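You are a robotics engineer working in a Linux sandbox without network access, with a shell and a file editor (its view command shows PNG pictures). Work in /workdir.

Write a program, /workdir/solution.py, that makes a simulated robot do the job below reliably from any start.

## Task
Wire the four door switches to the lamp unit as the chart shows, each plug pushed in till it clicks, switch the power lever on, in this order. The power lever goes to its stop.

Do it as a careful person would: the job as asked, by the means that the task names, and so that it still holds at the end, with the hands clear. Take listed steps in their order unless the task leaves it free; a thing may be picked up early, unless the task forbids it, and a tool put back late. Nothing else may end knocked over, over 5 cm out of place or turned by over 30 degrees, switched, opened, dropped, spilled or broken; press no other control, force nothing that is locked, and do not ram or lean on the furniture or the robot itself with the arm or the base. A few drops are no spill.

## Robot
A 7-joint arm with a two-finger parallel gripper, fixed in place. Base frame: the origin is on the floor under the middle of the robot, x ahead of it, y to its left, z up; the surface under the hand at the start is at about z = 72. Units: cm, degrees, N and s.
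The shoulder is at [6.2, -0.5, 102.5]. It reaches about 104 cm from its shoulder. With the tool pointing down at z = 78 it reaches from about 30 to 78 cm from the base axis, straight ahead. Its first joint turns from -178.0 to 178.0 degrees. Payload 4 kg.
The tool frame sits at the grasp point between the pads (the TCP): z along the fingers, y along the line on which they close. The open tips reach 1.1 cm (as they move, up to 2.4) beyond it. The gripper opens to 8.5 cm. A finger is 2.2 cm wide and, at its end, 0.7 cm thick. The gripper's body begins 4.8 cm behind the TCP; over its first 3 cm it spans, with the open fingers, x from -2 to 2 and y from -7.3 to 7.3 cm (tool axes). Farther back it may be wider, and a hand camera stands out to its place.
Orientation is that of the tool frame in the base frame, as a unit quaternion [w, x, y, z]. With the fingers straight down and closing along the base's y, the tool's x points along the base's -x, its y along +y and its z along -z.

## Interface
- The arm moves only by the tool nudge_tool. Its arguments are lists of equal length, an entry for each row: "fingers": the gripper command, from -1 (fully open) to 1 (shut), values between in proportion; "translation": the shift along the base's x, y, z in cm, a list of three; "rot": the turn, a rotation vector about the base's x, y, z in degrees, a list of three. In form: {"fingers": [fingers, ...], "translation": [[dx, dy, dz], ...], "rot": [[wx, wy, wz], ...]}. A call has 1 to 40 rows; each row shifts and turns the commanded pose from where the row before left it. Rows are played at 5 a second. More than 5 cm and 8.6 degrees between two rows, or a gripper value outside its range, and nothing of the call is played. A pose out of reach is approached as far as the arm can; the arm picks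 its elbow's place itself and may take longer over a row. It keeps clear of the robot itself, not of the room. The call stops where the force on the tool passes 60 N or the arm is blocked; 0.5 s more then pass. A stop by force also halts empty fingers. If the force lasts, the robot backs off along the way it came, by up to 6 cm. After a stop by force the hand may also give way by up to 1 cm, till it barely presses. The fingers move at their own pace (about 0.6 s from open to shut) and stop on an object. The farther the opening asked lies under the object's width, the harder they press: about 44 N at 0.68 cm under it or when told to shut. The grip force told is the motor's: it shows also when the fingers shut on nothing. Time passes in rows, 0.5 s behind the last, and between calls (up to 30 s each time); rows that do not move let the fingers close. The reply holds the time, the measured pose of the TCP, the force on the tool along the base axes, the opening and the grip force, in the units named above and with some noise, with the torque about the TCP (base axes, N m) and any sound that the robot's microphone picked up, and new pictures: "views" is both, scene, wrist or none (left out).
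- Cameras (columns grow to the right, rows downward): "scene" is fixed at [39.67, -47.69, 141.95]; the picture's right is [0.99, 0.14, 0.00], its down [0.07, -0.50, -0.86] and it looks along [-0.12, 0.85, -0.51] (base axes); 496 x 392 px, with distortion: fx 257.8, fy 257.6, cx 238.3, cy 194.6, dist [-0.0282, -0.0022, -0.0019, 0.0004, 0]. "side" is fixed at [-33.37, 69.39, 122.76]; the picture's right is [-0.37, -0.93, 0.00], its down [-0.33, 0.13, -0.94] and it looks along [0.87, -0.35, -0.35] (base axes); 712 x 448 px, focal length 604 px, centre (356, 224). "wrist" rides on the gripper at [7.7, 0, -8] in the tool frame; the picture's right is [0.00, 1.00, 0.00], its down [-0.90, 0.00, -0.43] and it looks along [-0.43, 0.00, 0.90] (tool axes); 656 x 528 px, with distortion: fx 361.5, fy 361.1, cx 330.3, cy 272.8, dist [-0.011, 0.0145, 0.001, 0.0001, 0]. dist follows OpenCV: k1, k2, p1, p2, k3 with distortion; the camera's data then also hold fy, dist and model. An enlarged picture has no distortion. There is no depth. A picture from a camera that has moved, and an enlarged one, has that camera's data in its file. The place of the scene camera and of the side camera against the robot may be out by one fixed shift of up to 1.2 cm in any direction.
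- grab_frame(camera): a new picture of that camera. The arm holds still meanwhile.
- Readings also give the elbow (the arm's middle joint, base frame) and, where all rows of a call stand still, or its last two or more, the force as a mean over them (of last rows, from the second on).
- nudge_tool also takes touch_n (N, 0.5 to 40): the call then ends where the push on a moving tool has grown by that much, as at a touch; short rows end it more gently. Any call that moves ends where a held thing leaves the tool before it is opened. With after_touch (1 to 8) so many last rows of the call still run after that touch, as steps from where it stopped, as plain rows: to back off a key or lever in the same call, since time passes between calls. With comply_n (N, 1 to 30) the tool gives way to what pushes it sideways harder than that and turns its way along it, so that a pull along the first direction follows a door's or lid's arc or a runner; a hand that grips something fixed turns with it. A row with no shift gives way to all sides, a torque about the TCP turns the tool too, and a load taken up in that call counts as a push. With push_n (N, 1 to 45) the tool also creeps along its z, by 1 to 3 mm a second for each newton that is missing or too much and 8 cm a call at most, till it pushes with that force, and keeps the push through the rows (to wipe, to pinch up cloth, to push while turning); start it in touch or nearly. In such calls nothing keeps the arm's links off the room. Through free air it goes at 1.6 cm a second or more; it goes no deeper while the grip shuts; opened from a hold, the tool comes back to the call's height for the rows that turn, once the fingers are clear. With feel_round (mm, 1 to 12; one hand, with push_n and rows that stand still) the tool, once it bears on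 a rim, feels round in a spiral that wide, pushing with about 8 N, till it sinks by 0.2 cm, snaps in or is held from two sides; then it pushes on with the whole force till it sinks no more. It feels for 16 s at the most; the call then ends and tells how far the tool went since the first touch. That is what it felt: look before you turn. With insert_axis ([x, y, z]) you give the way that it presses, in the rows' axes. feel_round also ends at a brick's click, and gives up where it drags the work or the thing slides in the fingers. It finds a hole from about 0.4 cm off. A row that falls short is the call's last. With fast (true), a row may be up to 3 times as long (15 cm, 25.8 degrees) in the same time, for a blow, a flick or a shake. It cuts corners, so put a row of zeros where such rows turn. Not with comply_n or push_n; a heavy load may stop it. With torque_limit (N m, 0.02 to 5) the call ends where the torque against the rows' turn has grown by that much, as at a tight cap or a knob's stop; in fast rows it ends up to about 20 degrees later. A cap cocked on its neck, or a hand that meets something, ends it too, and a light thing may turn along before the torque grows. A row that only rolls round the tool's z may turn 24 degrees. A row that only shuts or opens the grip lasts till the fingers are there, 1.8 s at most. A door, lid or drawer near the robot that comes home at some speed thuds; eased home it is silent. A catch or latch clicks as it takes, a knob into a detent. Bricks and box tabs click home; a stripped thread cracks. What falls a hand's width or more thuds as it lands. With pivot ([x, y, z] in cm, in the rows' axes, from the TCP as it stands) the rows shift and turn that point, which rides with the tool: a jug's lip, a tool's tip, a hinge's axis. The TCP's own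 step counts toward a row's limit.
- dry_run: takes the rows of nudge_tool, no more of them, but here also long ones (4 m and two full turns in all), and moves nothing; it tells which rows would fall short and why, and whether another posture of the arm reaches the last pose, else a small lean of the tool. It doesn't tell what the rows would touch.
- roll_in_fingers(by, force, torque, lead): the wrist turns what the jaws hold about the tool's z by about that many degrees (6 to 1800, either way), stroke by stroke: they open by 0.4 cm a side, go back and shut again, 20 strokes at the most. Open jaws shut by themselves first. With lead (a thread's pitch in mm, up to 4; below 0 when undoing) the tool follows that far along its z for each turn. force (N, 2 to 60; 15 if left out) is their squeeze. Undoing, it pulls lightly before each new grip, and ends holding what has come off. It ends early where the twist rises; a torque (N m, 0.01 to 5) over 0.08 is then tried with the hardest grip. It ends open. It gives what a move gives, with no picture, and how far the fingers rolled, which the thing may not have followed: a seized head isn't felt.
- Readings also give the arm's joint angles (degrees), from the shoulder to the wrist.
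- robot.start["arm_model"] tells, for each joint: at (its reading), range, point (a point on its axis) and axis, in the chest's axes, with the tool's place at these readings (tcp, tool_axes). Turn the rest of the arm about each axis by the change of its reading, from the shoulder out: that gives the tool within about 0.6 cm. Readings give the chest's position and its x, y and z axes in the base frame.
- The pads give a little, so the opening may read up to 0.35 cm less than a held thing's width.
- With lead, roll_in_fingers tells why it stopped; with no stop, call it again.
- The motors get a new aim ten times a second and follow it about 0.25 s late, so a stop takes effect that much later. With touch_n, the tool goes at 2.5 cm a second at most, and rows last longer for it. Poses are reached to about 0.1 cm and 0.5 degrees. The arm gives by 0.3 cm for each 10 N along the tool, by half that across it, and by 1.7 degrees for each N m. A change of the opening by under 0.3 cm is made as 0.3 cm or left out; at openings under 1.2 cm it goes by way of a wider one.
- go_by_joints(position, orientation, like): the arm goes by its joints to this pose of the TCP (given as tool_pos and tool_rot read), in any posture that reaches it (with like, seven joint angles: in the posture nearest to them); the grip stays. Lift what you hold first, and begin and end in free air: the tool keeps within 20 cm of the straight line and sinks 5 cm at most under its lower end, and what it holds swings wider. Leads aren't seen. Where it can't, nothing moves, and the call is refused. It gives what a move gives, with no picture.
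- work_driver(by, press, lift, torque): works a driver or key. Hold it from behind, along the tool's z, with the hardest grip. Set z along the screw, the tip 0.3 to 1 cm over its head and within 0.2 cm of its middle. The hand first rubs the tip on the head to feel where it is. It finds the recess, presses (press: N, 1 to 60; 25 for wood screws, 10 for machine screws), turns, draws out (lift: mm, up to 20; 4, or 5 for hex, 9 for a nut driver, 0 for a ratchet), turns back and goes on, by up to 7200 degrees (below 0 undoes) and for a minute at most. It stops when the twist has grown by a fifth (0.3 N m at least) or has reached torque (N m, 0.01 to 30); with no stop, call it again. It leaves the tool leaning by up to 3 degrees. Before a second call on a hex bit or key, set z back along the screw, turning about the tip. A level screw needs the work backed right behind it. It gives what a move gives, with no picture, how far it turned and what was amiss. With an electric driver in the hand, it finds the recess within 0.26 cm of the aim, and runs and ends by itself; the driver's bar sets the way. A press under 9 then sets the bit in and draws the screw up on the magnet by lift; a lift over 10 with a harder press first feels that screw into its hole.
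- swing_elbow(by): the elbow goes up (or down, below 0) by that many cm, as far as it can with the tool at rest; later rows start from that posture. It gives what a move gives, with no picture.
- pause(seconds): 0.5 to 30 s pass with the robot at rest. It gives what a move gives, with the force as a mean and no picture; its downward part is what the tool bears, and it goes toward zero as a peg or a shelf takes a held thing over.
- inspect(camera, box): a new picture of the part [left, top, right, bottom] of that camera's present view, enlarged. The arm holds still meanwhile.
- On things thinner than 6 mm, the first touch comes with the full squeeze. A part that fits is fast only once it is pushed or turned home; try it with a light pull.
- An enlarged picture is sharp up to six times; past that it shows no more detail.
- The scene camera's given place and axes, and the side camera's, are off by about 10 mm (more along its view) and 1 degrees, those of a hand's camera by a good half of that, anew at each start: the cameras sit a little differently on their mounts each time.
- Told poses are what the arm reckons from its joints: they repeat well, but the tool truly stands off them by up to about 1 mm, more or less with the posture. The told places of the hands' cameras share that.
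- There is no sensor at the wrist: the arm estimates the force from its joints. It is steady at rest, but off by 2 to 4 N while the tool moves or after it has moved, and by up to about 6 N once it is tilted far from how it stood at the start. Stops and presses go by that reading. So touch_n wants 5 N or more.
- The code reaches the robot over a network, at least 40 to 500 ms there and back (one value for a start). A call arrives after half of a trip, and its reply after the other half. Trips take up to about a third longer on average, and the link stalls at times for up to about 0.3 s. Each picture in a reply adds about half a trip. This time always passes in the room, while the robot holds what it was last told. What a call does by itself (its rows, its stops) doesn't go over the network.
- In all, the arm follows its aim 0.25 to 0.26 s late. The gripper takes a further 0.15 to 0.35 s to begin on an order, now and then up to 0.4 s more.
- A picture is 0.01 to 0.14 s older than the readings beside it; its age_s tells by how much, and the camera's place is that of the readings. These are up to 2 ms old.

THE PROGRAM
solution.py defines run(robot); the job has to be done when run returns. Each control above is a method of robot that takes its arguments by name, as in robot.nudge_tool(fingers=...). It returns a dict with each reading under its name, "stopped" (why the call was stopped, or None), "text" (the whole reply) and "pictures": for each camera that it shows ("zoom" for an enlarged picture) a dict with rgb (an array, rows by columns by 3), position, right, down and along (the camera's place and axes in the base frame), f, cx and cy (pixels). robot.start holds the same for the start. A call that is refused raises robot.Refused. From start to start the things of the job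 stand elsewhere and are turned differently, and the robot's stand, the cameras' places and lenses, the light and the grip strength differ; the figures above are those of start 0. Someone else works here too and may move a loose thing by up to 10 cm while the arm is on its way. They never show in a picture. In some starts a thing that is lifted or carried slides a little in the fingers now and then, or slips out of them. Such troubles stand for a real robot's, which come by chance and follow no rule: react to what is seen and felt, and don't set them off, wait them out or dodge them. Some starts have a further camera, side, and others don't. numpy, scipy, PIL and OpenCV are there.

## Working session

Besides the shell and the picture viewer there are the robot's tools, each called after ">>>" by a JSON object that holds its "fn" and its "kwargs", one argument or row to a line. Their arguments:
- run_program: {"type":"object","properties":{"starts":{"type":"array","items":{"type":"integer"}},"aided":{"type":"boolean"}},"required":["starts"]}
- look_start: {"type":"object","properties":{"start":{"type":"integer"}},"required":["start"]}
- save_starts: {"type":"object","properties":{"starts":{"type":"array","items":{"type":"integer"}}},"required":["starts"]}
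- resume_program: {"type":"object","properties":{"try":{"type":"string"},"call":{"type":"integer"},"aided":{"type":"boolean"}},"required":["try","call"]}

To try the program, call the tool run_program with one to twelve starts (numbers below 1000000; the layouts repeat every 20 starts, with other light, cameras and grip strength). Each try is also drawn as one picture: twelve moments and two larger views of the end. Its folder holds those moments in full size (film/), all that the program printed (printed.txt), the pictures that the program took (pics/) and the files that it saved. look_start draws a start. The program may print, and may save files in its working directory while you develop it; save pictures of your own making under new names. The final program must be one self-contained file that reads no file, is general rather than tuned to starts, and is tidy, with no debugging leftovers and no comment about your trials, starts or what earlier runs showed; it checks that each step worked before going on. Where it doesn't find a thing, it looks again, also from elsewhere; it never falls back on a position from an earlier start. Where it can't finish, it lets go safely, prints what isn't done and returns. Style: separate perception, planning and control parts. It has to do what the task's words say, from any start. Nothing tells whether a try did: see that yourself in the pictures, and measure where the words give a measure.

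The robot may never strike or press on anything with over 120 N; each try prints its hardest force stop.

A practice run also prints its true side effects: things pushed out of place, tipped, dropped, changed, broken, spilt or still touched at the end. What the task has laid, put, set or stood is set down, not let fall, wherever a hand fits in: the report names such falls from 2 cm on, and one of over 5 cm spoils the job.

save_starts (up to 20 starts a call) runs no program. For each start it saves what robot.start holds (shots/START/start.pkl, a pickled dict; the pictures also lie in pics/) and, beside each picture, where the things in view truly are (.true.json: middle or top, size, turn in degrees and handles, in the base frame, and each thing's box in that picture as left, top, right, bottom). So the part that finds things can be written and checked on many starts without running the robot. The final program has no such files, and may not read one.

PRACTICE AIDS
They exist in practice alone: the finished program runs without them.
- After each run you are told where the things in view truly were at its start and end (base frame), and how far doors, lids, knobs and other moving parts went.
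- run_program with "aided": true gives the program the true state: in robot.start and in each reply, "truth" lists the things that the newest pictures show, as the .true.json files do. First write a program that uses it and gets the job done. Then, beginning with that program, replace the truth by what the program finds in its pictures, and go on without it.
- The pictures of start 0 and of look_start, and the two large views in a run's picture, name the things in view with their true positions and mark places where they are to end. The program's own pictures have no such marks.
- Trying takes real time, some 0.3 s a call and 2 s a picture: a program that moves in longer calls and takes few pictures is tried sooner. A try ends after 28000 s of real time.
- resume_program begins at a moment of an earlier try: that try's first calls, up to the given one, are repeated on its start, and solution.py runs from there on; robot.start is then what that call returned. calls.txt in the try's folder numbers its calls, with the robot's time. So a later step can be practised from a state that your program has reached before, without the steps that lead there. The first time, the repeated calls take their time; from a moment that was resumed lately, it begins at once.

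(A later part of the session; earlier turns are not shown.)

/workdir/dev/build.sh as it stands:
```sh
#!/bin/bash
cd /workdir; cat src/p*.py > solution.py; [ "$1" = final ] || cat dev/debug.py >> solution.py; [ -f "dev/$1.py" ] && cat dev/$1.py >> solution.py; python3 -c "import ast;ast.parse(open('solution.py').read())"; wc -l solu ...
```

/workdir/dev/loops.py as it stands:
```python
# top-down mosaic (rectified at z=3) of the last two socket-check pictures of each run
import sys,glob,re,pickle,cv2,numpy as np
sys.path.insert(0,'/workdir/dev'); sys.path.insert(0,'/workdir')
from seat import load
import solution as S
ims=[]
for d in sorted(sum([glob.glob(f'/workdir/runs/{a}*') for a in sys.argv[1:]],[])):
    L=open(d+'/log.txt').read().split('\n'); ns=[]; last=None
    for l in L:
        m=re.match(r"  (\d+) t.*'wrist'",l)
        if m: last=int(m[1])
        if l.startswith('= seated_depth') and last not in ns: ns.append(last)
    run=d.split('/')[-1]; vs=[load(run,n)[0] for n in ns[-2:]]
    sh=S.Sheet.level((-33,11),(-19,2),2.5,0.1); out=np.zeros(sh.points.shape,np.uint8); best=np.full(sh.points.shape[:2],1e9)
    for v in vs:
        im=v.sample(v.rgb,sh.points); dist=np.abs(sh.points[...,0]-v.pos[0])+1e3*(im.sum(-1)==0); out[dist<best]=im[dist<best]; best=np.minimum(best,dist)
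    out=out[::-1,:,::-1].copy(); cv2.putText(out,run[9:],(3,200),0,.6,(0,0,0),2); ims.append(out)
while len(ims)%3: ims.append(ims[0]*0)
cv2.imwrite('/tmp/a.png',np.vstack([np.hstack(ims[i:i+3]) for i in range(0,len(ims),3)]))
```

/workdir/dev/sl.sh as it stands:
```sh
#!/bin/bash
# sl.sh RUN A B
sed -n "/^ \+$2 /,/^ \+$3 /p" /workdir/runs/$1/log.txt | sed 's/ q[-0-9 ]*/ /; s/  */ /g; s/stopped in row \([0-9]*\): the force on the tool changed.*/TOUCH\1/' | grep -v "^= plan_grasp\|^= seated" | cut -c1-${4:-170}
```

>>> {"fn": "run_program", "kwargs": {
  "starts": [210,211,215,216,218,219,224,225,226,227,228,229],
  "aided": true
}}

```text
start 210: the program ran to its end; ended at 816 s after 263 calls; force stops 0; side effects: none; picture: runs/052_start210/film.png
truly, at the start (base frame, cm): green test lead middle [53.9, 24.7, 72.2]; green plug middle [59.3, 34.9, 72.6], turned -31.0 degrees; green plug middle [63.3, 32.5, 72.6], turned -31.0 degrees; red test lead middle [23.3, 33.9, 72.2]; red plug middle [14.2, 41.7, 72.6], turned 39.0 degrees; red plug middle [17.8, 44.5, 72.6], turned 39.0 degrees; white test lead middle [33.1, 22.4, 72.2]; white plug middle [44.9, 23.7, 72.6], turned -95.0 degrees; white plug middle [44.5, 19.1, 72.6], turned -95.0 degrees; yellow test lead middle [22.9, 65.8, 72.2]; yellow plug middle [24.5, 77.2, 72.6], turned -11.0 degrees; yellow plug middle [29.0, 76.3, 72.6], turned -11.0 degrees; power lever middle [43.5, 37.4, 81.1], turned to -22.0 degrees (shut -22.0, open 22.0); scrap tray middle [60.8, 17.0, 74.0], turned -45.0 degrees; brass thumb nut middle [76.2, 4.5, 76.5], turned -45.0 degrees
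truly, at the end (base frame, cm): green test lead middle [25.0, 39.1, 73.9]; green plug middle [22.1, 54.7, 76.2], turned -45.0 degrees; green plug middle [40.5, 36.3, 76.2], turned -45.0 degrees; red test lead middle [30.0, 35.7, 74.2]; red plug middle [25.0, 51.8, 76.2], turned -45.0 degrees; red plug middle [46.2, 30.6, 76.2], turned -45.0 degrees; white test lead middle [28.7, 38.0, 73.4]; white plug middle [37.7, 39.1, 76.2], turned -45.0 degrees; white plug middle [27.8, 49.0, 76.2], turned -45.0 degrees; yellow test lead middle [32.8, 35.5, 73.9]; yellow plug middle [43.3, 33.4, 76.2], turned -45.0 degrees; yellow plug middle [30.6, 46.2, 76.2], turned -45.0 degrees; power lever middle [44.5, 36.4, 81.1], turned to 22.0 degrees (shut -22.0, open 22.0); wiring chart middle [54.0, 66.3, 85.3], turned -47.0 degrees; scrap tray middle [60.8, 17.0, 74.0], turned -45.0 degrees
truly, parts that move: power lever turns from -22 (shut) to 22 (open) degrees: -22 at the start, -22 to 22 on the way, 22 at the end
real 738 cpu 62

start 211: the program ran to its end; ended at 867 s after 320 calls; force stops 0; side effects: none; picture: runs/052_start211/film.png
truly, at the start (base frame, cm): green test lead middle [50.8, 19.8, 72.2]; green plug middle [55.9, 30.5, 72.6], turned -37.0 degrees; green plug middle [59.6, 27.8, 72.6], turned -37.0 degrees; red test lead middle [26.6, 45.1, 72.2]; red plug middle [16.8, 51.4, 72.6], turned 53.0 degrees; red plug middle [19.6, 55.1, 72.6], turned 53.0 degrees; white test lead middle [26.4, 29.5, 72.2]; white plug middle [37.4, 24.9, 72.6], turned -124.0 degrees; white plug middle [34.9, 21.1, 72.6], turned -124.0 degrees; yellow test lead middle [11.4, 54.2, 72.2]; yellow plug middle [18.2, 62.6, 72.6], turned -32.0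 degrees; yellow plug middle [22.1, 60.2, 72.6], turned -32.0 degrees; power lever middle [43.5, 37.4, 81.1], turned to -22.0 degrees (shut -22.0, open 22.0); scrap tray middle [60.8, 17.0, 74.0], turned -45.0 degrees
truly, at the end (base frame, cm): green test lead middle [26.3, 39.9, 74.9]; green plug middle [40.5, 36.3, 76.2], turned -45.0 degrees; green plug middle [22.1, 54.7, 76.2], turned -45.0 degrees; red test lead middle [30.6, 37.0, 74.7]; red plug middle [46.2, 30.6, 76.2], turned -45.0 degrees; red plug middle [25.0, 51.8, 76.2], turned -45.0 degrees; white test lead middle [29.5, 37.3, 73.4]; white plug middle [37.7, 39.1, 76.2], turned -45.0 degrees; white plug middle [27.8, 49.0, 76.2], turned -45.0 degrees; yellow test lead middle [28.5, 33.8, 74.0]; yellow plug middle [30.6, 46.2, 76.2], turned -45.0 degrees; yellow plug middle [43.4, 33.4, 76.2], turned -45.0 degrees; power lever middle [44.5, 36.4, 81.1], turned to 22.0 degrees (shut -22.0, open 22.0); scrap tray middle [60.8, 17.0, 74.0], turned -45.0 degrees; wiring chart middle [56.2, 67.4, 85.3], turned -48.0 degrees
truly, parts that move: power lever turns from -22 (shut) to 22 (open) degrees: -22 at the start, -22 to 22 on the way, 22 at the end
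real 787 cpu 77

start 215: the program ran to its end; ended at 814 s after 278 calls; force stops 0; side effects: none; picture: runs/052_start215/film.png
truly, at the start (base frame, cm): green test lead middle [65.8, 35.8, 72.3]; green plug middle [65.5, 47.4, 72.6], turned -43.0 degrees; green plug middle [68.9, 44.3, 72.6], turned -43.0 degrees; red test lead middle [30.8, 39.6, 72.3]; red plug middle [22.1, 47.7, 72.6], turned 36.0 degrees; red plug middle [25.8, 50.5, 72.6], turned 37.0 degrees; white test lead middle [39.1, 36.4, 72.3]; white plug middle [51.0, 37.1, 72.6], turned -98.0 degrees; white plug middle [50.4, 32.5, 72.6], turned -98.0 degrees; yellow test lead middle [34.9, 70.1, 72.2]; yellow plug middle [42.5, 79.2, 72.6], turned -51.0 degrees; yellow plug middle [45.4, 75.7, 72.6], turned -51.0 degrees; power lever middle [54.1, 40.9, 81.1], turned to -22.0 degrees (shut -22.0, open 22.0)
truly, at the end (base frame, cm): green test lead middle [36.8, 42.2, 74.5]; green plug middle [32.7, 58.2, 76.2], turned -45.0 degrees; green plug middle [51.1, 39.8, 76.2], turned -45.0 degrees; red test lead middle [40.6, 39.3, 74.3]; red plug middle [35.6, 55.4, 76.2], turned -45.0 degrees; red plug middle [56.8, 34.1, 76.2], turned -45.0 degrees; white test lead middle [39.7, 40.8, 73.5]; white plug middle [48.3, 42.6, 76.2], turned -45.0 degrees; white plug middle [38.4, 52.5, 76.2], turned -45.0 degrees; yellow test lead middle [43.9, 40.7, 73.3]; yellow plug middle [54.0, 37.0, 76.2], turned -45.0 degrees; yellow plug middle [41.2, 49.7, 76.2], turned -45.0 degrees; power lever middle [55.1, 40.0, 81.1], turned to 22.0 degrees (shut -22.0, open 22.0); scrap tray middle [71.4, 20.5, 74.0], turned -45.0 degrees; wiring chart middle [76.2, 62.6, 85.3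], turned -37.0 degrees
truly, parts that move: power lever turns from -22 (shut) to 22 (open) degrees: -22 at the start, -22 to 22 on the way, 22 at the end
real 728 cpu 62

start 216: the program ran to its end; ended at 889 s after 285 calls; force stops 0; side effects: none; picture: runs/052_start216/film.png
truly, at the start (base frame, cm): green test lead middle [51.7, 17.7, 72.2]; green plug middle [58.0, 27.8, 72.6], turned -43.0 degrees; green plug middle [61.3, 24.6, 72.6], turned -43.0 degrees; red test lead middle [31.4, 40.1, 72.2]; red plug middle [20.8, 44.7, 72.6], turned 63.0 degrees; red plug middle [22.9, 48.8, 72.6], turned 63.0 degrees; white test lead middle [29.5, 26.5, 72.2]; white plug middle [41.1, 23.6, 72.6], turned -115.0 degrees; white plug middle [39.1, 19.4, 72.6], turned -115.0 degrees; yellow test lead middle [25.4, 68.9, 72.2]; yellow plug middle [34.0, 77.6, 72.6], turned -76.0 degrees; yellow plug middle [35.1, 73.2, 72.6], turned -76.0 degrees; power lever middle [47.0, 33.8, 81.1], turned to -22.0 degrees (shut -22.0, open 22.0)
truly, at the end (base frame, cm): green test lead middle [28.6, 35.4, 74.1]; green plug middle [25.7, 51.1, 76.2], turned -45.0 degrees; green plug middle [44.1, 32.7, 76.2], turned -45.0 degrees; red test lead middle [33.4, 32.3, 74.3]; red plug middle [28.5, 48.3, 76.2], turned -45.0 degrees; red plug middle [49.7, 27.1, 76.2], turned -45.0 degrees; white test lead middle [28.6, 33.0, 73.4]; white plug middle [31.3, 45.5, 76.2], turned -45.0 degrees; white plug middle [41.2, 35.6, 76.2], turned -45.0 degrees; yellow test lead middle [34.5, 28.0, 73.9]; yellow plug middle [34.2, 42.6, 76.2], turned -45.0 degrees; yellow plug middle [46.9, 29.9, 76.2], turned -45.0 degrees; power lever middle [48.0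, 32.9, 81.1], turned to 22.0 degrees (shut -22.0, open 22.0); wiring chart middle [68.5, 56.8, 85.3], turned -32.0 degrees; scrap tray middle [64.3, 13.4, 74.0], turned -45.0 degrees
truly, parts that move: power lever turns from -22 (shut) to 22 (open) degrees: -22 at the start, -22 to 22 on the way, 22 at the end
real 817 cpu 64

start 218: the program ran to its end; ended at 978 s after 344 calls; force stops 0; side effects: none; picture: runs/052_start218/film.png
truly, at the start (base frame, cm): green test lead middle [58.3, 31.4, 72.2]; green plug middle [68.3, 37.9, 72.6], turned -68.0 degrees; green plug middle [70.0, 33.7, 72.6], turned -68.0 degrees; red test lead middle [29.3, 44.4, 72.2]; red plug middle [17.4, 45.3, 72.6], turned 75.0 degrees; red plug middle [18.6, 49.7, 72.6], turned 75.0 degrees; white test lead middle [28.1, 37.4, 72.2]; white plug middle [40.0, 36.8, 72.6], turned -104.0 degrees; white plug middle [38.9, 32.4, 72.6], turned -104.0 degrees; yellow test lead middle [31.3, 67.2, 72.3]; yellow plug middle [38.9, 68.5, 72.6], turned -44.0 degrees; yellow plug middle [42.2, 65.3, 72.6], turned -44.0 degrees; power lever middle [47.0, 40.9, 81.1], turned to -22.0 degrees (shut -22.0, open 22.0)
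truly, at the end (base frame, cm): green test lead middle [29.7, 43.5, 75.2]; green plug middle [44.0, 39.8, 76.2], turned -45.0 degrees; green plug middle [25.7, 58.2, 76.2], turned -45.0 degrees; red test lead middle [33.4, 39.3, 74.4]; red plug middle [28.5, 55.4, 76.2], turned -45.0 degrees; red plug middle [49.7, 34.1, 76.2], turned -45.0 degrees; white test lead middle [28.3, 40.4, 73.4]; white plug middle [31.3, 52.5, 76.2], turned -45.0 degrees; white plug middle [41.2, 42.6, 76.2], turned -45.0 degrees; yellow test lead middle [32.0, 38.4, 74.3]; yellow plug middle [34.2, 49.7, 76.2], turned -45.0 degrees; yellow plug middle [46.9, 37.0, 76.2], turned -45.0 degrees; power lever middle [48.0, 40.0, 81.1], turned to 22.0 degrees (shut -22.0, open 22.0); scrap tray middle [64.4, 20.5, 74.0], turned -45.0 degrees; wiring chart middle [58.6, 72.7, 85.3], turned -39.0 degrees
truly, parts that move: power lever turns from -22 (shut) to 22 (open) degrees: -22 at the start, -22 to 22 on the way, 22 at the end
real 798 cpu 83

start 219: the program ran to its end; ended at 963 s after 365 calls; force stops 0; side effects: none; picture: runs/052_start219/film.png
truly, at the start (base frame, cm): green test lead middle [45.6, 30.1, 72.2]; green plug middle [54.5, 38.0, 72.6], turned -59.0 degrees; green plug middle [56.9, 34.1, 72.6], turned -59.0 degrees; red test lead middle [25.3, 40.2, 72.3]; red plug middle [13.9, 43.8, 72.6], turned 61.0 degrees; red plug middle [16.1, 47.8, 72.6], turned 60.0 degrees; white test lead middle [34.1, 35.8, 72.3]; white plug middle [40.8, 25.9, 72.7], turned -157.0 degrees; white plug middle [36.4, 24.1, 72.6], turned -158.0 degrees; yellow test lead middle [12.8, 65.2, 72.2]; yellow plug middle [19.0, 75.4, 72.6], turned -42.0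 degrees; yellow plug middle [22.4, 72.3, 72.6], turned -42.0 degrees; power lever middle [40.0, 40.9, 81.1], turned to -22.0 degrees (shut -22.0, open 22.0); scrap tray middle [57.3, 20.5, 74.0], turned -45.0 degrees
truly, at the end (base frame, cm): green test lead middle [21.6, 42.4, 74.3]; green plug middle [18.6, 58.2, 76.2], turned -45.0 degrees; green plug middle [37.0, 39.8, 76.2], turned -45.0 degrees; red test lead middle [27.1, 40.3, 74.6]; red plug middle [42.6, 34.1, 76.2], turned -45.0 degrees; red plug middle [21.4, 55.4, 76.2], turned -45.0 degrees; white test lead middle [21.8, 39.8, 73.4]; white plug middle [24.3, 52.5, 76.2], turned -45.0 degrees; white plug middle [34.2, 42.6, 76.2], turned -45.0 degrees; yellow test lead middle [25.8, 36.1, 73.8]; yellow plug middle [27.1, 49.7, 76.2], turned -45.0 degrees; yellow plug middle [39.8, 37.0, 76.2], turned -45.0 degrees; power lever middle [40.9, 40.0, 81.1], turned to 22.0 degrees (shut -22.0, open 22.0); wiring chart middle [53.2, 67.1, 85.3], turned -42.0 degrees; scrap tray middle [57.3, 20.5, 74.0], turned -45.0 degrees
truly, parts that move: power lever turns from -22 (shut) to 22 (open) degrees: -22 at the start, -22 to 22 on the way, 22 at the end
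real 851 cpu 98

start 224: the program ran to its end; ended at 1203 s after 369 calls; force stops 0; side effects: none; picture: runs/052_start224/film.png
truly, at the start (base frame, cm): green test lead middle [45.4, 29.0, 72.2]; green plug middle [53.6, 38.0, 72.6], turned -62.0 degrees; green plug middle [55.8, 34.0, 72.6], turned -62.0 degrees; red test lead middle [29.9, 51.4, 72.2]; red plug middle [20.2, 56.6, 72.6], turned 67.0 degrees; red plug middle [22.0, 60.8, 72.6], turned 67.0 degrees; white test lead middle [30.3, 39.1, 72.2]; white plug middle [39.2, 31.2, 72.6], turned -143.0 degrees; white plug middle [35.6, 28.4, 72.6], turned -143.0 degrees; yellow test lead middle [16.8, 67.6, 72.2]; yellow plug middle [22.6, 78.1, 72.6], turned -40.0 degrees; yellow plug middle [26.1, 75.1, 72.6], turned -40.0 degrees; power lever middle [43.5, 44.5, 81.1], turned to -22.0 degrees (shut -22.0, open 22.0)
truly, at the end (base frame, cm): green test lead middle [25.2, 45.9, 74.3]; green plug middle [22.1, 61.7, 76.2], turned -45.0 degrees; green plug middle [40.5, 43.3, 76.2], turned -45.0 degrees; red test lead middle [31.5, 44.7, 74.0]; red plug middle [46.2, 37.7, 76.2], turned -45.0 degrees; red plug middle [25.0, 58.9, 76.2], turned -45.0 degrees; white test lead middle [25.2, 43.4, 73.5]; white plug middle [27.8, 56.1, 76.2], turned -45.0 degrees; white plug middle [37.7, 46.2, 76.2], turned -45.0 degrees; yellow test lead middle [29.3, 39.7, 73.7]; yellow plug middle [30.6, 53.2, 76.2], turned -45.0 degrees; yellow plug middle [43.3, 40.5, 76.2], turned -45.0 degrees; power lever middle [44.5, 43.5, 81.1], turned to 22.0 degrees (shut -22.0, open 22.0); scrap tray middle [60.8, 24.0, 74.0], turned -45.0 degrees; wiring chart middle [52.5, 77.2, 85.3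], turned -41.0 degrees
truly, parts that move: power lever turns from -22 (shut) to 22 (open) degrees: -22 at the start, -22 to 22 on the way, 22 at the end
real 962 cpu 86

start 225: the program ran to its end; ended at 1338 s after 461 calls; force stops 0; side effects: none; picture: runs/052_start225/film.png
truly, at the start (base frame, cm): green test lead middle [65.9, 27.1, 72.2]; green plug middle [70.4, 37.5, 72.6], turned -23.0 degrees; green plug middle [74.6, 35.7, 72.6], turned -23.0 degrees; red test lead middle [29.3, 45.1, 72.2]; red plug middle [24.5, 56.0, 72.6], turned 13.0 degrees; red plug middle [29.0, 57.0, 72.6], turned 13.0 degrees; white test lead middle [43.6, 31.9, 72.2]; white plug middle [52.8, 24.3, 72.6], turned -141.0 degrees; white plug middle [49.2, 21.4, 72.6], turned -141.0 degrees; yellow test lead middle [38.1, 69.9, 72.2]; yellow plug middle [44.1, 79.5, 72.6], turned -31.0 degrees; yellow plug middle [48.1, 77.1, 72.6], turned -31.0 degrees; power lever middle [54.1, 40.9, 81.1], turned to -22.0 degrees (shut -22.0, open 22.0); scrap tray middle [71.4, 20.5, 74.0], turned -45.0 degrees
truly, at the end (base frame, cm): green test lead middle [37.0, 43.8, 74.8]; green plug middle [51.1, 39.8, 76.2], turned -45.0 degrees; green plug middle [32.7, 58.2, 76.2], turned -45.0 degrees; red test lead middle [40.7, 39.2, 74.3]; red plug middle [35.6, 55.3, 76.2], turned -44.0 degrees; red plug middle [56.8, 34.1, 76.2], turned -45.0 degrees; white test lead middle [39.3, 41.1, 73.4]; white plug middle [48.3, 42.6, 76.2], turned -45.0 degrees; white plug middle [38.4, 52.5, 76.2], turned -45.0 degrees; yellow test lead middle [40.9, 36.1, 74.6]; yellow plug middle [54.0, 37.0, 76.2], turned -45.0 degrees; yellow plug middle [41.2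, 49.7, 76.2], turned 135.0 degrees; power lever middle [55.1, 40.0, 81.1], turned to 22.0 degrees (shut -22.0, open 22.0); wiring chart middle [70.4, 63.5, 85.3], turned -45.0 degrees; scrap tray middle [71.4, 20.5, 74.0], turned -45.0 degrees
truly, parts that move: power lever turns from -22 (shut) to 22 (open) degrees: -22 at the start, -22 to 22 on the way, 22 at the end
real 1104 cpu 103

start 226: the program ran to its end; ended at 752 s after 254 calls; force stops 0; side effects: none; picture: runs/052_start226/film.png
truly, at the start (base frame, cm): green test lead middle [60.1, 26.0, 72.2]; green plug middle [65.3, 34.0, 72.6], turned -13.0 degrees; green plug middle [69.7, 33.0, 72.6], turned -13.0 degrees; red test lead middle [12.9, 43.4, 72.2]; red plug middle [8.4, 54.5, 72.6], turned 11.0 degrees; red plug middle [12.9, 55.4, 72.6], turned 11.0 degrees; white test lead middle [30.7, 33.0, 72.2]; white plug middle [37.3, 23.1, 72.6], turned -157.0 degrees; white plug middle [33.1, 21.3, 72.6], turned -157.0 degrees; yellow test lead middle [20.3, 65.4, 72.2]; yellow plug middle [29.9, 72.8, 72.6], turned -71.0 degrees; yellow plug middle [31.4, 68.5, 72.6], turned -71.0 degrees; power lever middle [43.5, 37.4, 81.1], turned to -22.0 degrees (shut -22.0, open 22.0); scrap tray middle [60.8, 17.0, 74.0], turned -45.0 degrees
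truly, at the end (base frame, cm): green test lead middle [26.0, 41.4, 74.6]; green plug middle [40.5, 36.3, 76.2], turned -45.0 degrees; green plug middle [22.1, 54.7, 76.2], turned -45.0 degrees; red test lead middle [30.0, 35.8, 74.1]; red plug middle [25.0, 51.8, 76.2], turned -45.0 degrees; red plug middle [46.2, 30.6, 76.2], turned -45.0 degrees; white test lead middle [28.9, 37.1, 73.4]; white plug middle [37.7, 39.1, 76.2], turned -45.0 degrees; white plug middle [27.8, 49.0, 76.2], turned -45.0 degrees; yellow test lead middle [32.6, 33.1, 73.9]; yellow plug middle [43.4, 33.4, 76.2], turned -45.0 degrees; yellow plug middle [30.6, 46.2, 76.2], turned -45.0 degrees; power lever middle [44.5, 36.4, 81.1], turned to 22.0 degrees (shut -22.0, open 22.0); wiring chart middle [66.8, 59.9, 85.3], turned -38.0 degrees; scrap tray middle [60.8, 17.0, 74.0], turned -45.0 degrees
truly, parts that move: power lever turns from -22 (shut) to 22 (open) degrees: -22 at the start, -22 to 22 on the way, 22 at the end
real 721 cpu 58

start 227: the program ran to its end; ended at 863 s after 285 calls; force stops 0; side effects: none; picture: runs/052_start227/film.png
truly, at the start (base frame, cm): green test lead middle [65.3, 34.9, 72.2]; green plug middle [73.8, 43.2, 72.6], turned -57.0 degrees; green plug middle [76.3, 39.4, 72.6], turned -57.0 degrees; red test lead middle [38.0, 50.6, 72.2]; red plug middle [26.0, 50.5, 72.6], turned 80.0 degrees; red plug middle [26.9, 55.0, 72.6], turned 80.0 degrees; white test lead middle [41.9, 42.1, 72.2]; white plug middle [53.8, 42.3, 72.6], turned -100.0 degrees; white plug middle [53.0, 37.7, 72.6], turned -100.0 degrees; yellow test lead middle [32.9, 72.1, 72.2]; yellow plug middle [43.0, 79.0, 72.6], turned -74.0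 degrees; yellow plug middle [44.2, 74.5, 72.6], turned -74.0 degrees; power lever middle [57.7, 44.5, 81.1], turned to -22.0 degrees (shut -22.0, open 22.0)
truly, at the end (base frame, cm): green test lead middle [39.3, 46.0, 74.0]; green plug middle [36.3, 61.7, 76.2], turned -45.0 degrees; green plug middle [54.7, 43.3, 76.2], turned -45.0 degrees; red test lead middle [44.1, 42.8, 74.2]; red plug middle [39.1, 58.9, 76.2], turned -45.0 degrees; red plug middle [60.3, 37.7, 76.2], turned -45.0 degrees; white test lead middle [42.4, 45.3, 73.4]; white plug middle [51.8, 46.2, 76.2], turned -45.0 degrees; white plug middle [41.9, 56.1, 76.2], turned -45.0 degrees; yellow test lead middle [46.4, 40.0, 73.8]; yellow plug middle [57.5, 40.5, 76.2], turned -45.0 degrees; yellow plug middle [44.8, 53.2, 76.2], turned -45.0 degrees; power lever middle [58.6, 43.5, 81.1], turned to 22.0 degrees (shut -22.0, open 22.0); scrap tray middle [75.0, 24.0, 74.0], turned -45.0 degrees; wiring chart middle [73.6, 75.9, 85.3], turned -47.0 degrees
truly, parts that move: power lever turns from -22 (shut) to 22 (open) degrees: -22 at the start, -22 to 22 on the way, 22 at the end
real 743 cpu 66

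start 228: the program ran to its end; ended at 891 s after 290 calls; force stops 1, the hardest at 60 N; side effects: none; picture: runs/052_start228/film.png
truly, at the start (base frame, cm): green test lead middle [55.8, -15.4, 72.2]; green plug middle [67.5, -13.0, 72.6], turned -90.0 degrees; green plug middle [67.5, -17.6, 72.6], turned -90.0 degrees; red test lead middle [54.1, 15.4, 72.2]; red plug middle [45.6, 23.8, 72.6], turned 34.0 degrees; red plug middle [49.4, 26.4, 72.6], turned 34.0 degrees; white test lead middle [54.9, 8.8, 72.4]; white plug middle [51.5, -2.8, 72.6], turned 148.0 degrees; white plug middle [47.6, -0.4, 72.6], turned 148.0 degrees; yellow test lead middle [58.1, 37.2, 72.2]; yellow plug middle [69.8, 39.2, 72.6], turned -91.0 degrees; yellow plug middle [69.7, 34.6, 72.6], turned -92.0 degrees; power lever middle [62.2, 0.7, 81.1], turned to -22.0 degrees (shut -22.0, open 22.0); scrap tray middle [60.0, -26.0, 74.0], turned -90.0 degrees
truly, at the end (base frame, cm): green test lead middle [52.3, 14.5, 74.7]; green plug middle [59.3, 2.0, 76.2], turned -90.0 degrees; green plug middle [59.3, 28.0, 76.2], turned -90.0 degrees; red test lead middle [51.9, 9.3, 74.3]; red plug middle [59.3, 24.0, 76.2], turned -90.0 degrees; red plug middle [59.3, -6.0, 76.2], turned -90.0 degrees; white test lead middle [48.6, 12.9, 73.4]; white plug middle [59.3, 20.0, 76.2], turned -90.0 degrees; white plug middle [59.3, 6.0, 76.2], turned -90.0 degrees; yellow test lead middle [48.8, 7.3, 73.7]; yellow plug middle [59.3, 16.0, 76.2], turned -90.0 degrees; yellow plug middle [59.3, -2.0, 76.2], turned -90.0 degrees; power lever middle [62.2, -0.7, 81.1], turned to 22.0 degrees (shut -22.0, open 22.0); wiring chart middle [89.6, 2.2, 85.3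], turned -89.0 degrees; scrap tray middle [60.0, -26.0, 74.0], turned -90.0 degrees
truly, parts that move: power lever turns from -22 (shut) to 22 (open) degrees: -22 at the start, -22 to 22 on the way, 22 at the end
real 813 cpu 69

start 229: the program ran to its end; ended at 785 s after 252 calls; force stops 0; side effects: none; picture: runs/052_start229/film.png
truly, at the start (base frame, cm): green test lead middle [59.3, -11.4, 72.2]; green plug middle [71.4, -12.3, 72.6], turned -114.0 degrees; green plug middle [69.6, -16.5, 72.6], turned -114.0 degrees; red test lead middle [49.3, 14.7, 72.2]; red plug middle [47.5, 26.5, 72.6], turned -2.0 degrees; red plug middle [52.1, 26.4, 72.6], turned -2.0 degrees; white test lead middle [55.6, 12.0, 72.2]; white plug middle [58.8, 0.6, 72.6], turned -175.0 degrees; white plug middle [54.3, 0.2, 72.6], turned -175.0 degrees; yellow test lead middle [55.3, 33.1, 72.2]; yellow plug middle [65.1, 39.3, 72.6], turned -62.0 degrees; yellow plug middle [67.3, 35.3, 72.6], turned -62.0 degrees; power lever middle [62.2, 0.7, 81.1], turned to -22.0 degrees (shut -22.0, open 22.0)
truly, at the end (base frame, cm): green test lead middle [50.2, 14.6, 74.3]; green plug middle [59.3, 28.0, 76.2], turned -90.0 degrees; green plug middle [59.3, 2.0, 76.2], turned -90.0 degrees; red test lead middle [51.5, 9.1, 74.3]; red plug middle [59.3, 24.0, 76.2], turned -90.0 degrees; red plug middle [59.3, -6.0, 76.2], turned -90.0 degrees; white test lead middle [52.1, 11.6, 73.5]; white plug middle [59.3, 6.0, 76.2], turned -90.0 degrees; white plug middle [59.3, 20.0, 76.2], turned -90.0 degrees; yellow test lead middle [48.8, 7.8, 73.9]; yellow plug middle [59.3, 16.0, 76.2], turned -90.0 degrees; yellow plug middle [59.3, -2.0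, 76.2], turned -90.0 degrees; power lever middle [62.2, -0.7, 81.1], turned to 22.0 degrees (shut -22.0, open 22.0); wiring chart middle [92.2, 9.0, 85.3], turned -98.0 degrees; scrap tray middle [60.0, -26.0, 74.0], turned -90.0 degrees
truly, parts that move: power lever turns from -22 (shut) to 22 (open) degrees: -22 at the start, -22 to 22 on the way, 22 at the end
real 695 cpu 55
```

```bash
cd /workdir; python3 dev/loops.py 052; python3 dev/summ.py 052_start218 052_start219 052_start224 052_start225 052_start228 | sed 's/\[(\[[^L]*m[01]\.[0-9])\]//; s/! DRY [^ ]*/DRY/g; s/ J@[0-9]*//g' | cut -c1-200
```

```text
##### 052_start218
 move_aside@42 lay_aside@48 put_down@49
58 t174  plan_grasp:NO@58 plan_grasp:NO@58 red Drag([-28.8 -8.3 0.] y-2 by [5.2 -3. 0.])
73 t202  plan_grasp:NO@73 red Drag([-23.8 -11.5 0.] y-4 by [-5.9 1.0 0.])
88 t229 
90 t234  DRY L([10.9 -11.] t0) white INdoor2 OK
113 t337  white INlamp0 OK
134 t417  plan_grasp:NO@134 DRY L([6.9 -11.] t0) red INdoor1 OK
155 t532  red INlamp3 OK
171 t572  plan_grasp:NO@171 plan_grasp:NO@171 plan_drag:NO@173 yellow Drag([-35.1 10.6 0.] y91 by [-0. -21. 0.])
191 t629  roll-20 plan_grasp:NO@191 DRY L([12.9 -11.] t0) yellow INdoor3 heldp0.0r8 OK
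214 t754  yellow INlamp2 heldp6.0r0 OK
230 t807  roll-14 L([-33. -11.] t0) green INlamp1 heldp5.6r0 OK
249 t913  green INdoor0 heldp-4.5r0 OK check_sockets@269
##### 052_start219
 move_aside@33 lay_aside@39 put_down@40
46 t127 
48 t132  L([10.9 -12.] t0) white INdoor2 between_fingers@53 OK
70 t227  white INlamp0 OK
98 t318  L([4.9 -11.] t0) red INdoor1 pick:NO@105 plug_in:NO@105
117 t369  L([-27. -11.] t0) red INlamp3 pick:NO@124 plug_in:NO@124
136 t420  red Drag([-5.8 -10.3 0.] y-90 by [15.7 2.7 0.])
154 t463  L([8.9 -13.] t0) red INdoor1 OK
177 t559  red INlamp3 OK
196 t607  roll8 roll8 L([12.9 -11.] t0) yellow INdoor3 heldp0.0r-5 OK
219 t727  yellow INlamp2 between_fingers@224 OK
239 t788  roll8 L([-33. -11.] t0) green INlamp1 OK
259 t898  green INdoor0 OK check_sockets@277
##### 052_start224
 DRY roll-8 plan_grasp:NO@38 plan_grasp:NO@38 roll-8 move_aside@38 lay_aside@47 put_down@48
57 t195  plan_grasp:NO@57 plan_grasp:NO@57 red Drag([-20.8 -3.1 0.] y-142 by [4.1 -11.2 0.])
72 t231  move_aside@72 lay_aside@81 put_down@82
88 t288 
90 t295  L([-35. -11.] t0) white INlamp0 OK
108 t404  roll20 white INdoor2 heldp0.8r-18 checked_hold:NO@116 lay_aside@116 put_down@118 plug_in:NO@122
124 t480  white INdoor2 heldp4.5r0 OK
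142 t547  plan_grasp:NO@142 L([7. -11.] t0) red INdoor1 heldp23.6r-1 checked_hold:NO@154 lay_aside@154 put_down@156 plug_in:NO@160
167 t668  L([-27. -11.] t0) red INlamp3 OK
184 t758  red INdoor1 OK
202 t809  roll-20 L([13. -11.] t0) yellow INdoor3 OK
220 t923  yellow INlamp2 between_fingers@225 heldp-4.5r0 OK
240 t990  plan_grasp:NO@240 L([-33. -11.] t0) green INlamp1 LEFT@247 carry:NO@248 lay_aside@248 put_down@248 plug_in:NO@250
252 t1019  plan_grasp:NO@252 L([-33. -11.] t0) green INlamp1 OK
270 t1129  green INdoor0 OK check_sockets@290
##### 052_start225
 DRY
35 t86  L([11. -11.] t0) white INdoor2 OK
53 t173  white INlamp0 OK
70 t236  L([7. -11.] t0) red INdoor1 OK
93 t339  red INlamp3 probes2 OK
123 t408  plan_grasp:NO@123 plan_grasp:NO@123 yellow Drag([-35.4 7.4 0.] y173 by [-0. -21. 0.])
150 t476  plan_grasp:NO@150 plan_grasp:NO@150 yellow Drag([-35.3 7.4 0.] y172 by [-0. -21. 0.])
165 t510  roll-14 plan_grasp:NO@165 L([13. -11.] t0) yellow INdoor3 heldp0.0r11 push_home@198 check_sockets@198 OK
200 t643  yellow INlamp2 plug_in:NO@208
210 t665  start_over@210 L([-31. -11.] t-50) POP@219
231 t768  yellow INdoor3 plug_in:NO@239
241 t790  start_over@241 L([13. -11.] t50) POP@250
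263 t896  start_over@263 L([-31. -11.] t50) POP@269
283 t996  yellow INdoor3 plug_in:NO@291
293 t1020  start_over@293 L([-23. -11.] t0) POP@299
312 t1112  yellow INdoor3 between_fingers@314 OK
330 t1167  L([-33. -11.] t0) green INlamp1 OK
350 t1272  green INdoor0 OK check_sockets@370
##### 052_start228
 move_aside@31 lay_aside@37 put_down@38
44 t118 
46 t124  L([10.0 -11.] t0) white INdoor2 OK
66 t215  white INlamp0 OK
83 t278  L([7.0 -11.] t0) red INdoor1 carry:NO@91 lay_aside@91 put_down@92 plug_in:NO@96
98 t321  plan_grasp:NO@98 L([-27. -11.] t0) red INlamp3 checked_hold:NO@109 lay_aside@109 put_down@109 plug_in:NO@111
115 t404  L([0.0 -11.] t0) red INdoor1 OK
133 t500  red INlamp3 between_fingers@135 OK
151 t555  roll-14 L([13.0 -11.] t0) yellow INdoor3 OK
171 t662  yellow INlamp2 OK
187 t715  roll8 roll-8 L([-33. -11.] t0) green INlamp1 OK
205 t822  green INdoor0 OK check_sockets@225
```

View /tmp/a.png

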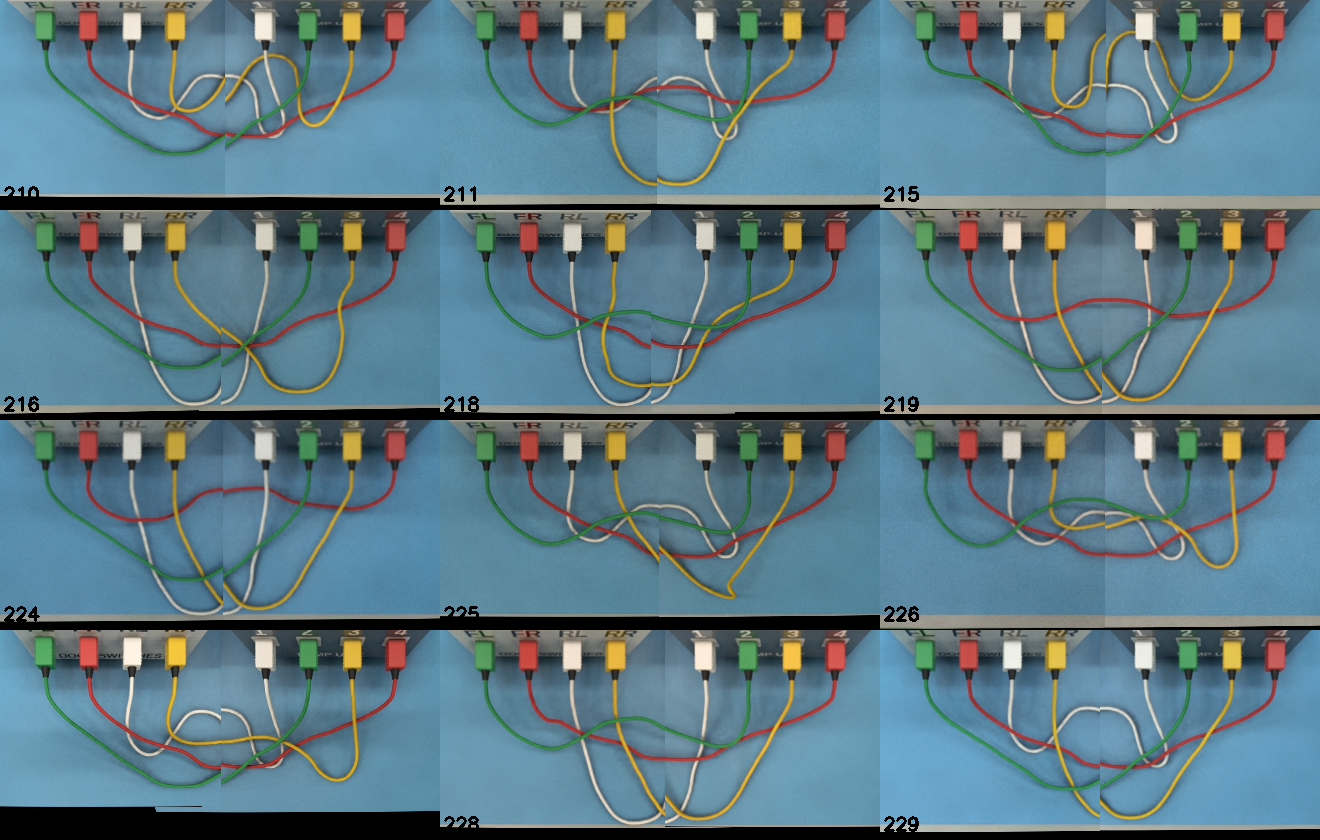

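```bash
cd /workdir; dev/sl.sh 052_start228 83 111 250; grep -n -i -B2 -A12 "passes\|60 N\|stopped" runs/052_start228/calls.txt | head -30 | cut -c1-250
```

```text
 83 t277.6 nudge1 [-27.36 -10.92 23.38] y-0 p-9.8 r0 F[ 0 -2 2] w8.5 g0 {'views': 'wrist'} 
= search [Plug([-30.73 -12.03 0.65] y164 p0.0 r0 m0.94), Plug([-36.13 -12.93 0.65] y104 p0.0 r0 m0.92)] | true r[-36.08 -12.9 0.85] 102/80h1.9 r[-30.71 -12.04 0.65] 165/90h1.3
= choose_layout Layout([ 7.02 -11. ] t0) | true r[-36.08 -12.9 0.85] 102/80h1.9 r[-30.71 -12.04 0.65] 165/90h1.3
> plug_in red Plug([-30.73 -12.03 0.65] y164 p0.0 r0 m0.94) Grasp(Pose([-30.51 -11.25 2.71] y164 p10 r0) o3.0) [door, 1] 
 84 t288.5 nudge24 [-30.67 -11.1 15.16] y164 p10.0 r0 F[-1 -1 0] w3.04 g0 
 85 t289.4 nudge1 [-30.6 -11.1 15.13] y164 p10.0 r0 F[-2 -1 0] w3.04 g0 {'views': 'wrist'} 
= refine_plug Plug([-30.7 -12.02 0.65] y164 p0.0 r0 m0.97) | true r[-36.08 -12.9 0.85] 102/80h1.9 r[-30.71 -12.04 0.65] 165/90h1.3
= between_fingers False | true r[-36.08 -12.9 0.85] 102/80h1.9 r[-30.71 -12.04 0.65] 165/90h1.3
 86 t291.3 nudge3 [-30.52 -11.23 8.76] y164 p9.9 r-0 F[-2 -1 1] w3.04 g0 
 87 t293.9 nudge5 [-30.45 -11.27 4.26] y164 p9.9 r-0 F[ 0 -2 1] w3.04 g0 {'touch_n': 12} 
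 88 t296.0 nudge7 [-30.46 -11.09 3.08] y165 p10.2 r0 F[ 0 -2 5] w3.08 g0 {'touch_n': 7} 
= lower_onto 0.37 
 89 t298.1 nudge3 [-30.46 -11.11 2.91] y165 p10.3 r-0 F[ 0 -2 4] w1.6 g44 
= pick Hold([-0.52 0. 2.39] p10.3 r-0) | true r[-34.99 -13.45 0.95] 107/97h1.7 r[-30.71 -11.94 0.75] 165/92h1.4
> carry [Pose([-30.45 -11.11 10.26] y165 p10 r0), Pose([-30.44 -11.11 13.26] y165 p10 r-0), Pose([-33.03 -11.39 20.56] y150 p10 r-0), Pose([-35.64 -11.73 27.86] y135 p10 r-0)]
 90 t299.6 nudge40 [-30.43 -11.16 3.97] y165 p10.2 r0 F[-1 -1 2] w1.6 g45 {'touch_n': 14} ['TOUCH2
 91 t302.8 nudge7 [-30.49 -11.02 10.28] y165 p10.1 r-0 F[-1 -1 1] w1.56 g45 {'touch_n': 14} 
= carry False 
> lay_aside red Hold([-0.52 0. 2.39] p10.3 r-0) red 4.00
> carry [Pose([-30.49 -11.01 5.76] y165 p10 r0), Pose([-28.25 -11.71 5.92] y143 p10 r0), Pose([-26.38 -12.21 7.65] y148 p10 r0), Pose([-25.96 -12.84 7.65] y100 p10 r0)]
 92 t308.8 nudge15 [-25.89 -12.87 7.58] y100 p10.5 r0 F[-2 -2 1] w1.6 g45 {'touch_n': 14} 
= carry True 
> put_down red Hold([-0.52 0. 2.39] p10.3 r-0)
 93 t310.7 nudge4 [-25.92 -12.86 4.44] y100 p10.5 r0 F[-2 0 2] w1.6 g45 {'touch_n': 12} 
 94 t312.6 nudge6 [-25.92 -12.93 2.94] y100 p10.1 r-0 F[ 0 -1 4] w1.56 g44 {'touch_n': 7} 
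 95 t314.2 nudge3 [-25.91 -12.92 2.84] y100 p10.1 r-0 F[1 1 2] w3.0 g0 
 96 t316.3 nudge7 [-25.93 -12.96 15.09] y100 p10.1 r-0 F[-1 -1 1] w3.0 g0 
= put_down None | true r[-30.67 -11.58 0.65] 84/90h1.3 r[-27.01 -13.19 0.65] 112/90h1.3
= lay_aside None | true r[-30.67 -11.58 0.65] 84/90h1.3 r[-27.01 -13.19 0.65] 112/90h1.3
= plug_in False | true r[-30.67 -11.58 0.65] 84/90h1.3 r[-27.01 -13.19 0.65] 112/90h1.3
 97 t320.4 nudge16 [-27.4 -10.81 23.44] y-0 p-10.2 r0 F[-1 -1 0] w8.46 g0 
 98 t321.3 nudge1 [-27.41 -10.79 23.48] y-0 p-10.1 r0 F[-1 -1 0] w8.46 g0 {'views': 'wrist'} 
= search [Plug([-26.98 -13.23 0.65] y112 p0.0 r0 m0.96), Plug([-30.58 -11.58 0.65] y84 p0.0 r0 m0.93)] | true r[-30.67 -11.58 0.65] 84/90h1.3 r[-27.01 -13.19 0.65] 112/90h1.3
 99 t325.3 nudge1 [-27.41 -10.79 23.47] y-0 p-10.1 r0 F[-1 -1 -1] w8.46 g0 
 100 t327.6 nudge8 [ 0.13 -10.42 35.99] y-0 p0.5 r0 F[0 0 1] w8.46 g0 
 REFUSED go_by_joints it found no way there; nothing moved
= choose_layout Layout([-27. -11.] t0) | true r[-30.67 -11.58 0.65] 84/90h1.3 r[-27.01 -13.19 0.65] 112/90h1.3
> plug_in red Plug([-26.98 -13.23 0.65] y112 p0.0 r0 m0.96) Grasp(Pose([-26.23 -12.93 2.71] y112 p10 r0) o3.0) [lamp, 3] 
 101 t332.9 nudge17 [-26.33 -12.79 15.05] y112 p9.6 r-0 F[-1 -1 2] w2.96 g0 
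 102 t333.8 nudge1 [-26.32 -12.82 15.04] y112 p9.6 r-0 F[-1 0 2] w2.96 g0 {'views': 'wrist'} 
= refine_plug Plug([-26.95 -13.23 0.65] y112 p0.0 r0 m0.98) | true r[-30.67 -11.58 0.65] 84/90h1.3 r[-27.01 -13.19 0.65] 112/90h1.3
= between_fingers False | true r[-30.67 -11.58 0.65] 84/90h1.3 r[-27.01 -13.19 0.65] 112/90h1.3
 103 t335.7 nudge3 [-26.11 -12.92 8.65] y111 p9.9 r0 F[-2 0 2] w2.96 g0 
 104 t338.1 nudge5 [-26.22 -12.98 4.34] y111 p9.9 r0 F[-1 -1 1] w2.96 g0 {'touch_n': 12} 
 105 t340.1 nudge7 [-26.27 -12.87 2.76] y111 p10.4 r0 F[-1 -1 1] w2.96 g0 {'touch_n': 7} 
= lower_onto 0.05 
 106 t341.6 nudge3 [-26.22 -12.75 3.14] y112 p10.7 r-0 F[-1 0 3] w1.6 g45 ['stopped in row 1: the force on the tool passed its limit at ']
= pick Hold([-0.38 0. 2.61] p10.7 r-0) | true r[-29.73 -10.27 0.95] 65/99h1.9 r[-27.42 -13.28 0.75] 113/90h1.4
> carry [Pose([-26.21 -12.77 10.49] y112 p11 r0), Pose([-26.21 -12.77 13.49] y112 p11 r-0), Pose([-28.62 -12.53 20.79] y108 p11 r-0), Pose([-31.04 -12.3 28.09] y103 p11 r-0)]
 107 t365.4 nudge40 [-28.82 -11.83 49.91] y-8 p12.5 r2 F[1 0 0] w0.0 g33 {'touch_n': 14} 
 108 t390.3 nudge40 [ 9.39 -8.12 11.79] y-86 p10.5 r-0 F[-2 -1 0] w0.0 g32 {'touch_n': 14} 
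 109 t393.7 nudge12 [ 5.96 -9.17 6.05] y0 p10.6 r-0 F[1 0 1] w0.0 g33 {'touch_n': 14} 
= carry True 
= checked_hold None | true r[-29.9 -10.31 0.65] 71/90h1.3 r[-27.81 -13.3 0.65] 111/90h1.3
> lay_aside red Hold([-0.38 0. 2.61] p10.7 r-0) red 4.00
> put_down red Hold([-0.38 0. 2.61] p10.7 r-0)
 110 t395.5 nudge3 [ 5.99 -9.19 6.05] y0 p10.6 r-0 F[1 0 1] w3.0 g0 
 111 t397.2 nudge5 [ 5.97 -9.23 15.09] y0 p10.6 r-0 F[-1 0 1] w3.0 g0 
```

```bash
cd /workdir; diff -u dev/src_unaided10 src | grep -v '^ ' | cut -c1-140; dev/build.sh final; awk 'length>120' solution.py; python3 -m pyflakes solution.py 2>&1 | head; grep -n -i -E "truth|open\(|pickle|start [0-9]|trial|debug|imwrite" solution.py; grep -n "print(" solution.py
```

```text
diff -u dev/src_unaided10/p4_plan.py src/p4_plan.py
--- dev/src_unaided10/p4_plan.py	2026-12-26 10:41:33.705083689 +0000
+++ src/p4_plan.py	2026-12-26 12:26:27.349061316 +0000
@@ -7,7 +7,9 @@
+OVERHANG = 4.5          # how far off the table a plug that hangs over its edge is drawn up
+FREE_LENGTH = 28.0      # of a cord between the bends at its two plugs
@@ -416,8 +418,9 @@
+    heights = np.arange(height, max(TRAVEL_Z, height + 3), 1.5)
-             for z, yaw, tilt in product(np.arange(height, 15.0, 1.5), yaws, (0, -6, 6, -12, 12, -20, -28)))
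+             for z, yaw, tilt in product(heights, yaws, (0, -6, 6, -12, 12, -20, -28)))
@@ -427,29 +430,37 @@
+def headroom(fixed, point, length):
+    """How high over a point on the table that length of cord reaches from a fixed point."""
+    return fixed[2] + np.sqrt(max(length ** 2 - norm((point - fixed) * FLAT) ** 2, 0.0))
+
+
-    lane = LANE_Y if room.station.in_front(plug.pos) else READY_Y - 3
-    stops = way_round(room.station, off_the_wall(plug, hold), goal, lane, room.anchor is None)
+    towing = room.anchor is None
+    lane = LANE_Y if towing and room.station.in_front(plug.pos) else READY_Y - 3
+    stops = way_round(room.station, off_the_wall(plug, hold), goal, lane, towing)
-        leg = point - bend
-        bend = point - leg * min(1.0, LEG / norm(leg))
-        lift = ARCH * np.sqrt(max(LEG ** 2 - norm(leg) ** 2, 0.0))
-        if room.anchor is not None:
-            lift = min(lift, np.sqrt(max((CORD_LENGTH - 8) ** 2 - norm(point - room.anchor) ** 2, 0.0)))
-        last, slant = route[-1].yaw, np.degrees(np.arcsin(np.sin(np.radians(yaw_of(leg) - goal_yaw))))
-        outward = goal_yaw + FOLLOW * slant * min(1.0, norm(leg) / LEG)
-        route.append(carrying(room, hold, point, np.linspace(np.clip(outward, last - 22, last + 22), last, 3), lift))
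+        if towing:
+            leg = point - bend
+            bend = point - leg * min(1.0, LEG / norm(leg))
+            slant = np.degrees(np.arcsin(np.sin(np.radians(yaw_of(leg) - goal_yaw))))
+            yaw, lift = goal_yaw + FOLLOW * slant * min(1.0, norm(leg) / LEG), ARCH * headroom(bend, point, LEG)
+        else:
+            yaw, lift = goal_yaw, headroom(room.anchor, point, FREE_LENGTH)
+        last = route[-1].yaw
+        route.append(carrying(room, hold, point, np.linspace(np.clip(yaw, last - 22, last + 22), last, 3), lift))
-    """The route along the lane to the front of a socket."""
-    goal = vec(room.station.socket(*place)[0], READY_Y)
-    return carry_route(room, hold, plug, goal, room.station.boxes[place[0]].yaw)
+    """The route of a lead's second plug. It lifts the slack and lays it down outwards, clear of the sockets."""
+    goal, yaw = vec(room.station.socket(*place)[0], READY_Y), room.station.boxes[place[0]].yaw
+    outside = goal - 0.27 * headroom(room.anchor, goal, FREE_LENGTH) * ahead(yaw)
+    return carry_route(room, hold, plug, outside, yaw) + [carrying(room, hold, goal, [yaw])]
diff -u dev/src_unaided10/p5_arm.py src/p5_arm.py
--- dev/src_unaided10/p5_arm.py	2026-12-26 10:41:33.705153801 +0000
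+++ src/p5_arm.py	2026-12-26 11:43:38.448116626 +0000
@@ -39,6 +39,11 @@
+    @property
+    def fell_short(self):
+        """Whether the last move ended at the limit of the arm's reach or at the robot's own body."""
+        return any(words in self.reading["text"] for words in ("out of reach", "arm near the robot"))
+
@@ -66,7 +71,7 @@
-            if self.stopped or "out of reach" in self.reading["text"]:
+            if self.stopped or self.fell_short:
diff -u dev/src_unaided10/p6_job.py src/p6_job.py
--- dev/src_unaided10/p6_job.py	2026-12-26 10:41:33.705213613 +0000
+++ src/p6_job.py	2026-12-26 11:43:38.449167515 +0000
@@ -106,6 +106,17 @@
+    def cord_from(self, colour, plug):
+        return trace_cord(self.scene.cord(colour), self.scene.sheet, plug.along(-BOOT_END), plug.yaw + 180)
+
+    def other_end(self, colour, plug, plugs):
+        """Where the lead's other plug is. One that is not seen lies hidden near by or hangs over the table's edge."""
+        for other in plugs:
+            if other is not plug:
+                return other.pos
+        x, y, _ = self.cord_from(colour, plug)[-1]
+        return plug.pos if y > self.station.edge + 2.5 else vec(x, self.station.edge - OVERHANG)
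+
@@ -148,11 +159,15 @@
-        """Tells whether the held plug came all the way. Where its cord snags, the hand gives way."""
-        arm = self.arm
-        arm.move(*route, step=2.0, touch_n=14)
-        if arm.stopped:
+        """Tells whether the held plug came all the way. The hand cuts a corner out of reach and gives way to a snag."""
+        arm, first = self.arm, 0
+        for _ in range(4):
+            arm.move(*route[first:], step=2.0, touch_n=14)
+            first = max(first, nearest) + 1
+            if not arm.fell_short or first == len(route):
+                break
+        if arm.stopped:
@@ -181,8 +196,10 @@
-            spot = spot_to_lay(aim, plug, distance)
-            self.carry(carry_route(room, hold, plug, *spot))
+            route = carry_route(room, hold, plug, *spot_to_lay(aim, plug, distance))
+            if plug.pos[2] > TRAVEL_Z and not self.arm.can_follow(route):
+                self.arm.prepare(route)
+            self.carry(route)
@@ -330,8 +347,7 @@
-        cord = trace_cord(self.scene.cord(colour), self.scene.sheet, plug.along(-BOOT_END), plug.yaw + 180)
-        drag = plan_drag(room, aim, plug, cord, partner, tried)
+        drag = plan_drag(room, aim, plug, self.cord_from(colour, plug), partner, tried)
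@@ -358,9 +374,6 @@
-        def partner_of(plug):
-            return next((other.pos for other in plugs if other is not plug), plug.pos)
-
@@ -375,14 +388,15 @@
-                        else self.plug_in_first(room, plug, grasp, partner_of(plug))):
+                        else self.plug_in_first(room, plug, grasp, self.other_end(colour, plug, plugs))):
-                over_the_edge = vec(self.last_seen[colour][0], self.station.edge - 2)
+                over_the_edge = vec(self.last_seen[colour][0], self.station.edge - OVERHANG)
-                failures.append(grasps[0][0].pos)
-                self.lay_out_anew(room, *grasps[0], partner_of(grasps[0][0]))
+                plug, grasp = grasps[0]
+                failures.append(plug.pos)
+                self.lay_out_anew(room, plug, grasp, self.other_end(colour, plug, plugs))
2102 solution.py
python3.13: No module named pyflakes
461:        trial, rows = varied(change), []
463:            view = View(shot, trial)
464:            points = {index: trial.socket(name, index) for index in pixels}
2097:        print("Stopped:", reason)
2100:        print(f"Not done: the {colour} lead is not plugged in at both ends.")
2102:        print("Not done: the power is not switched on.")
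```

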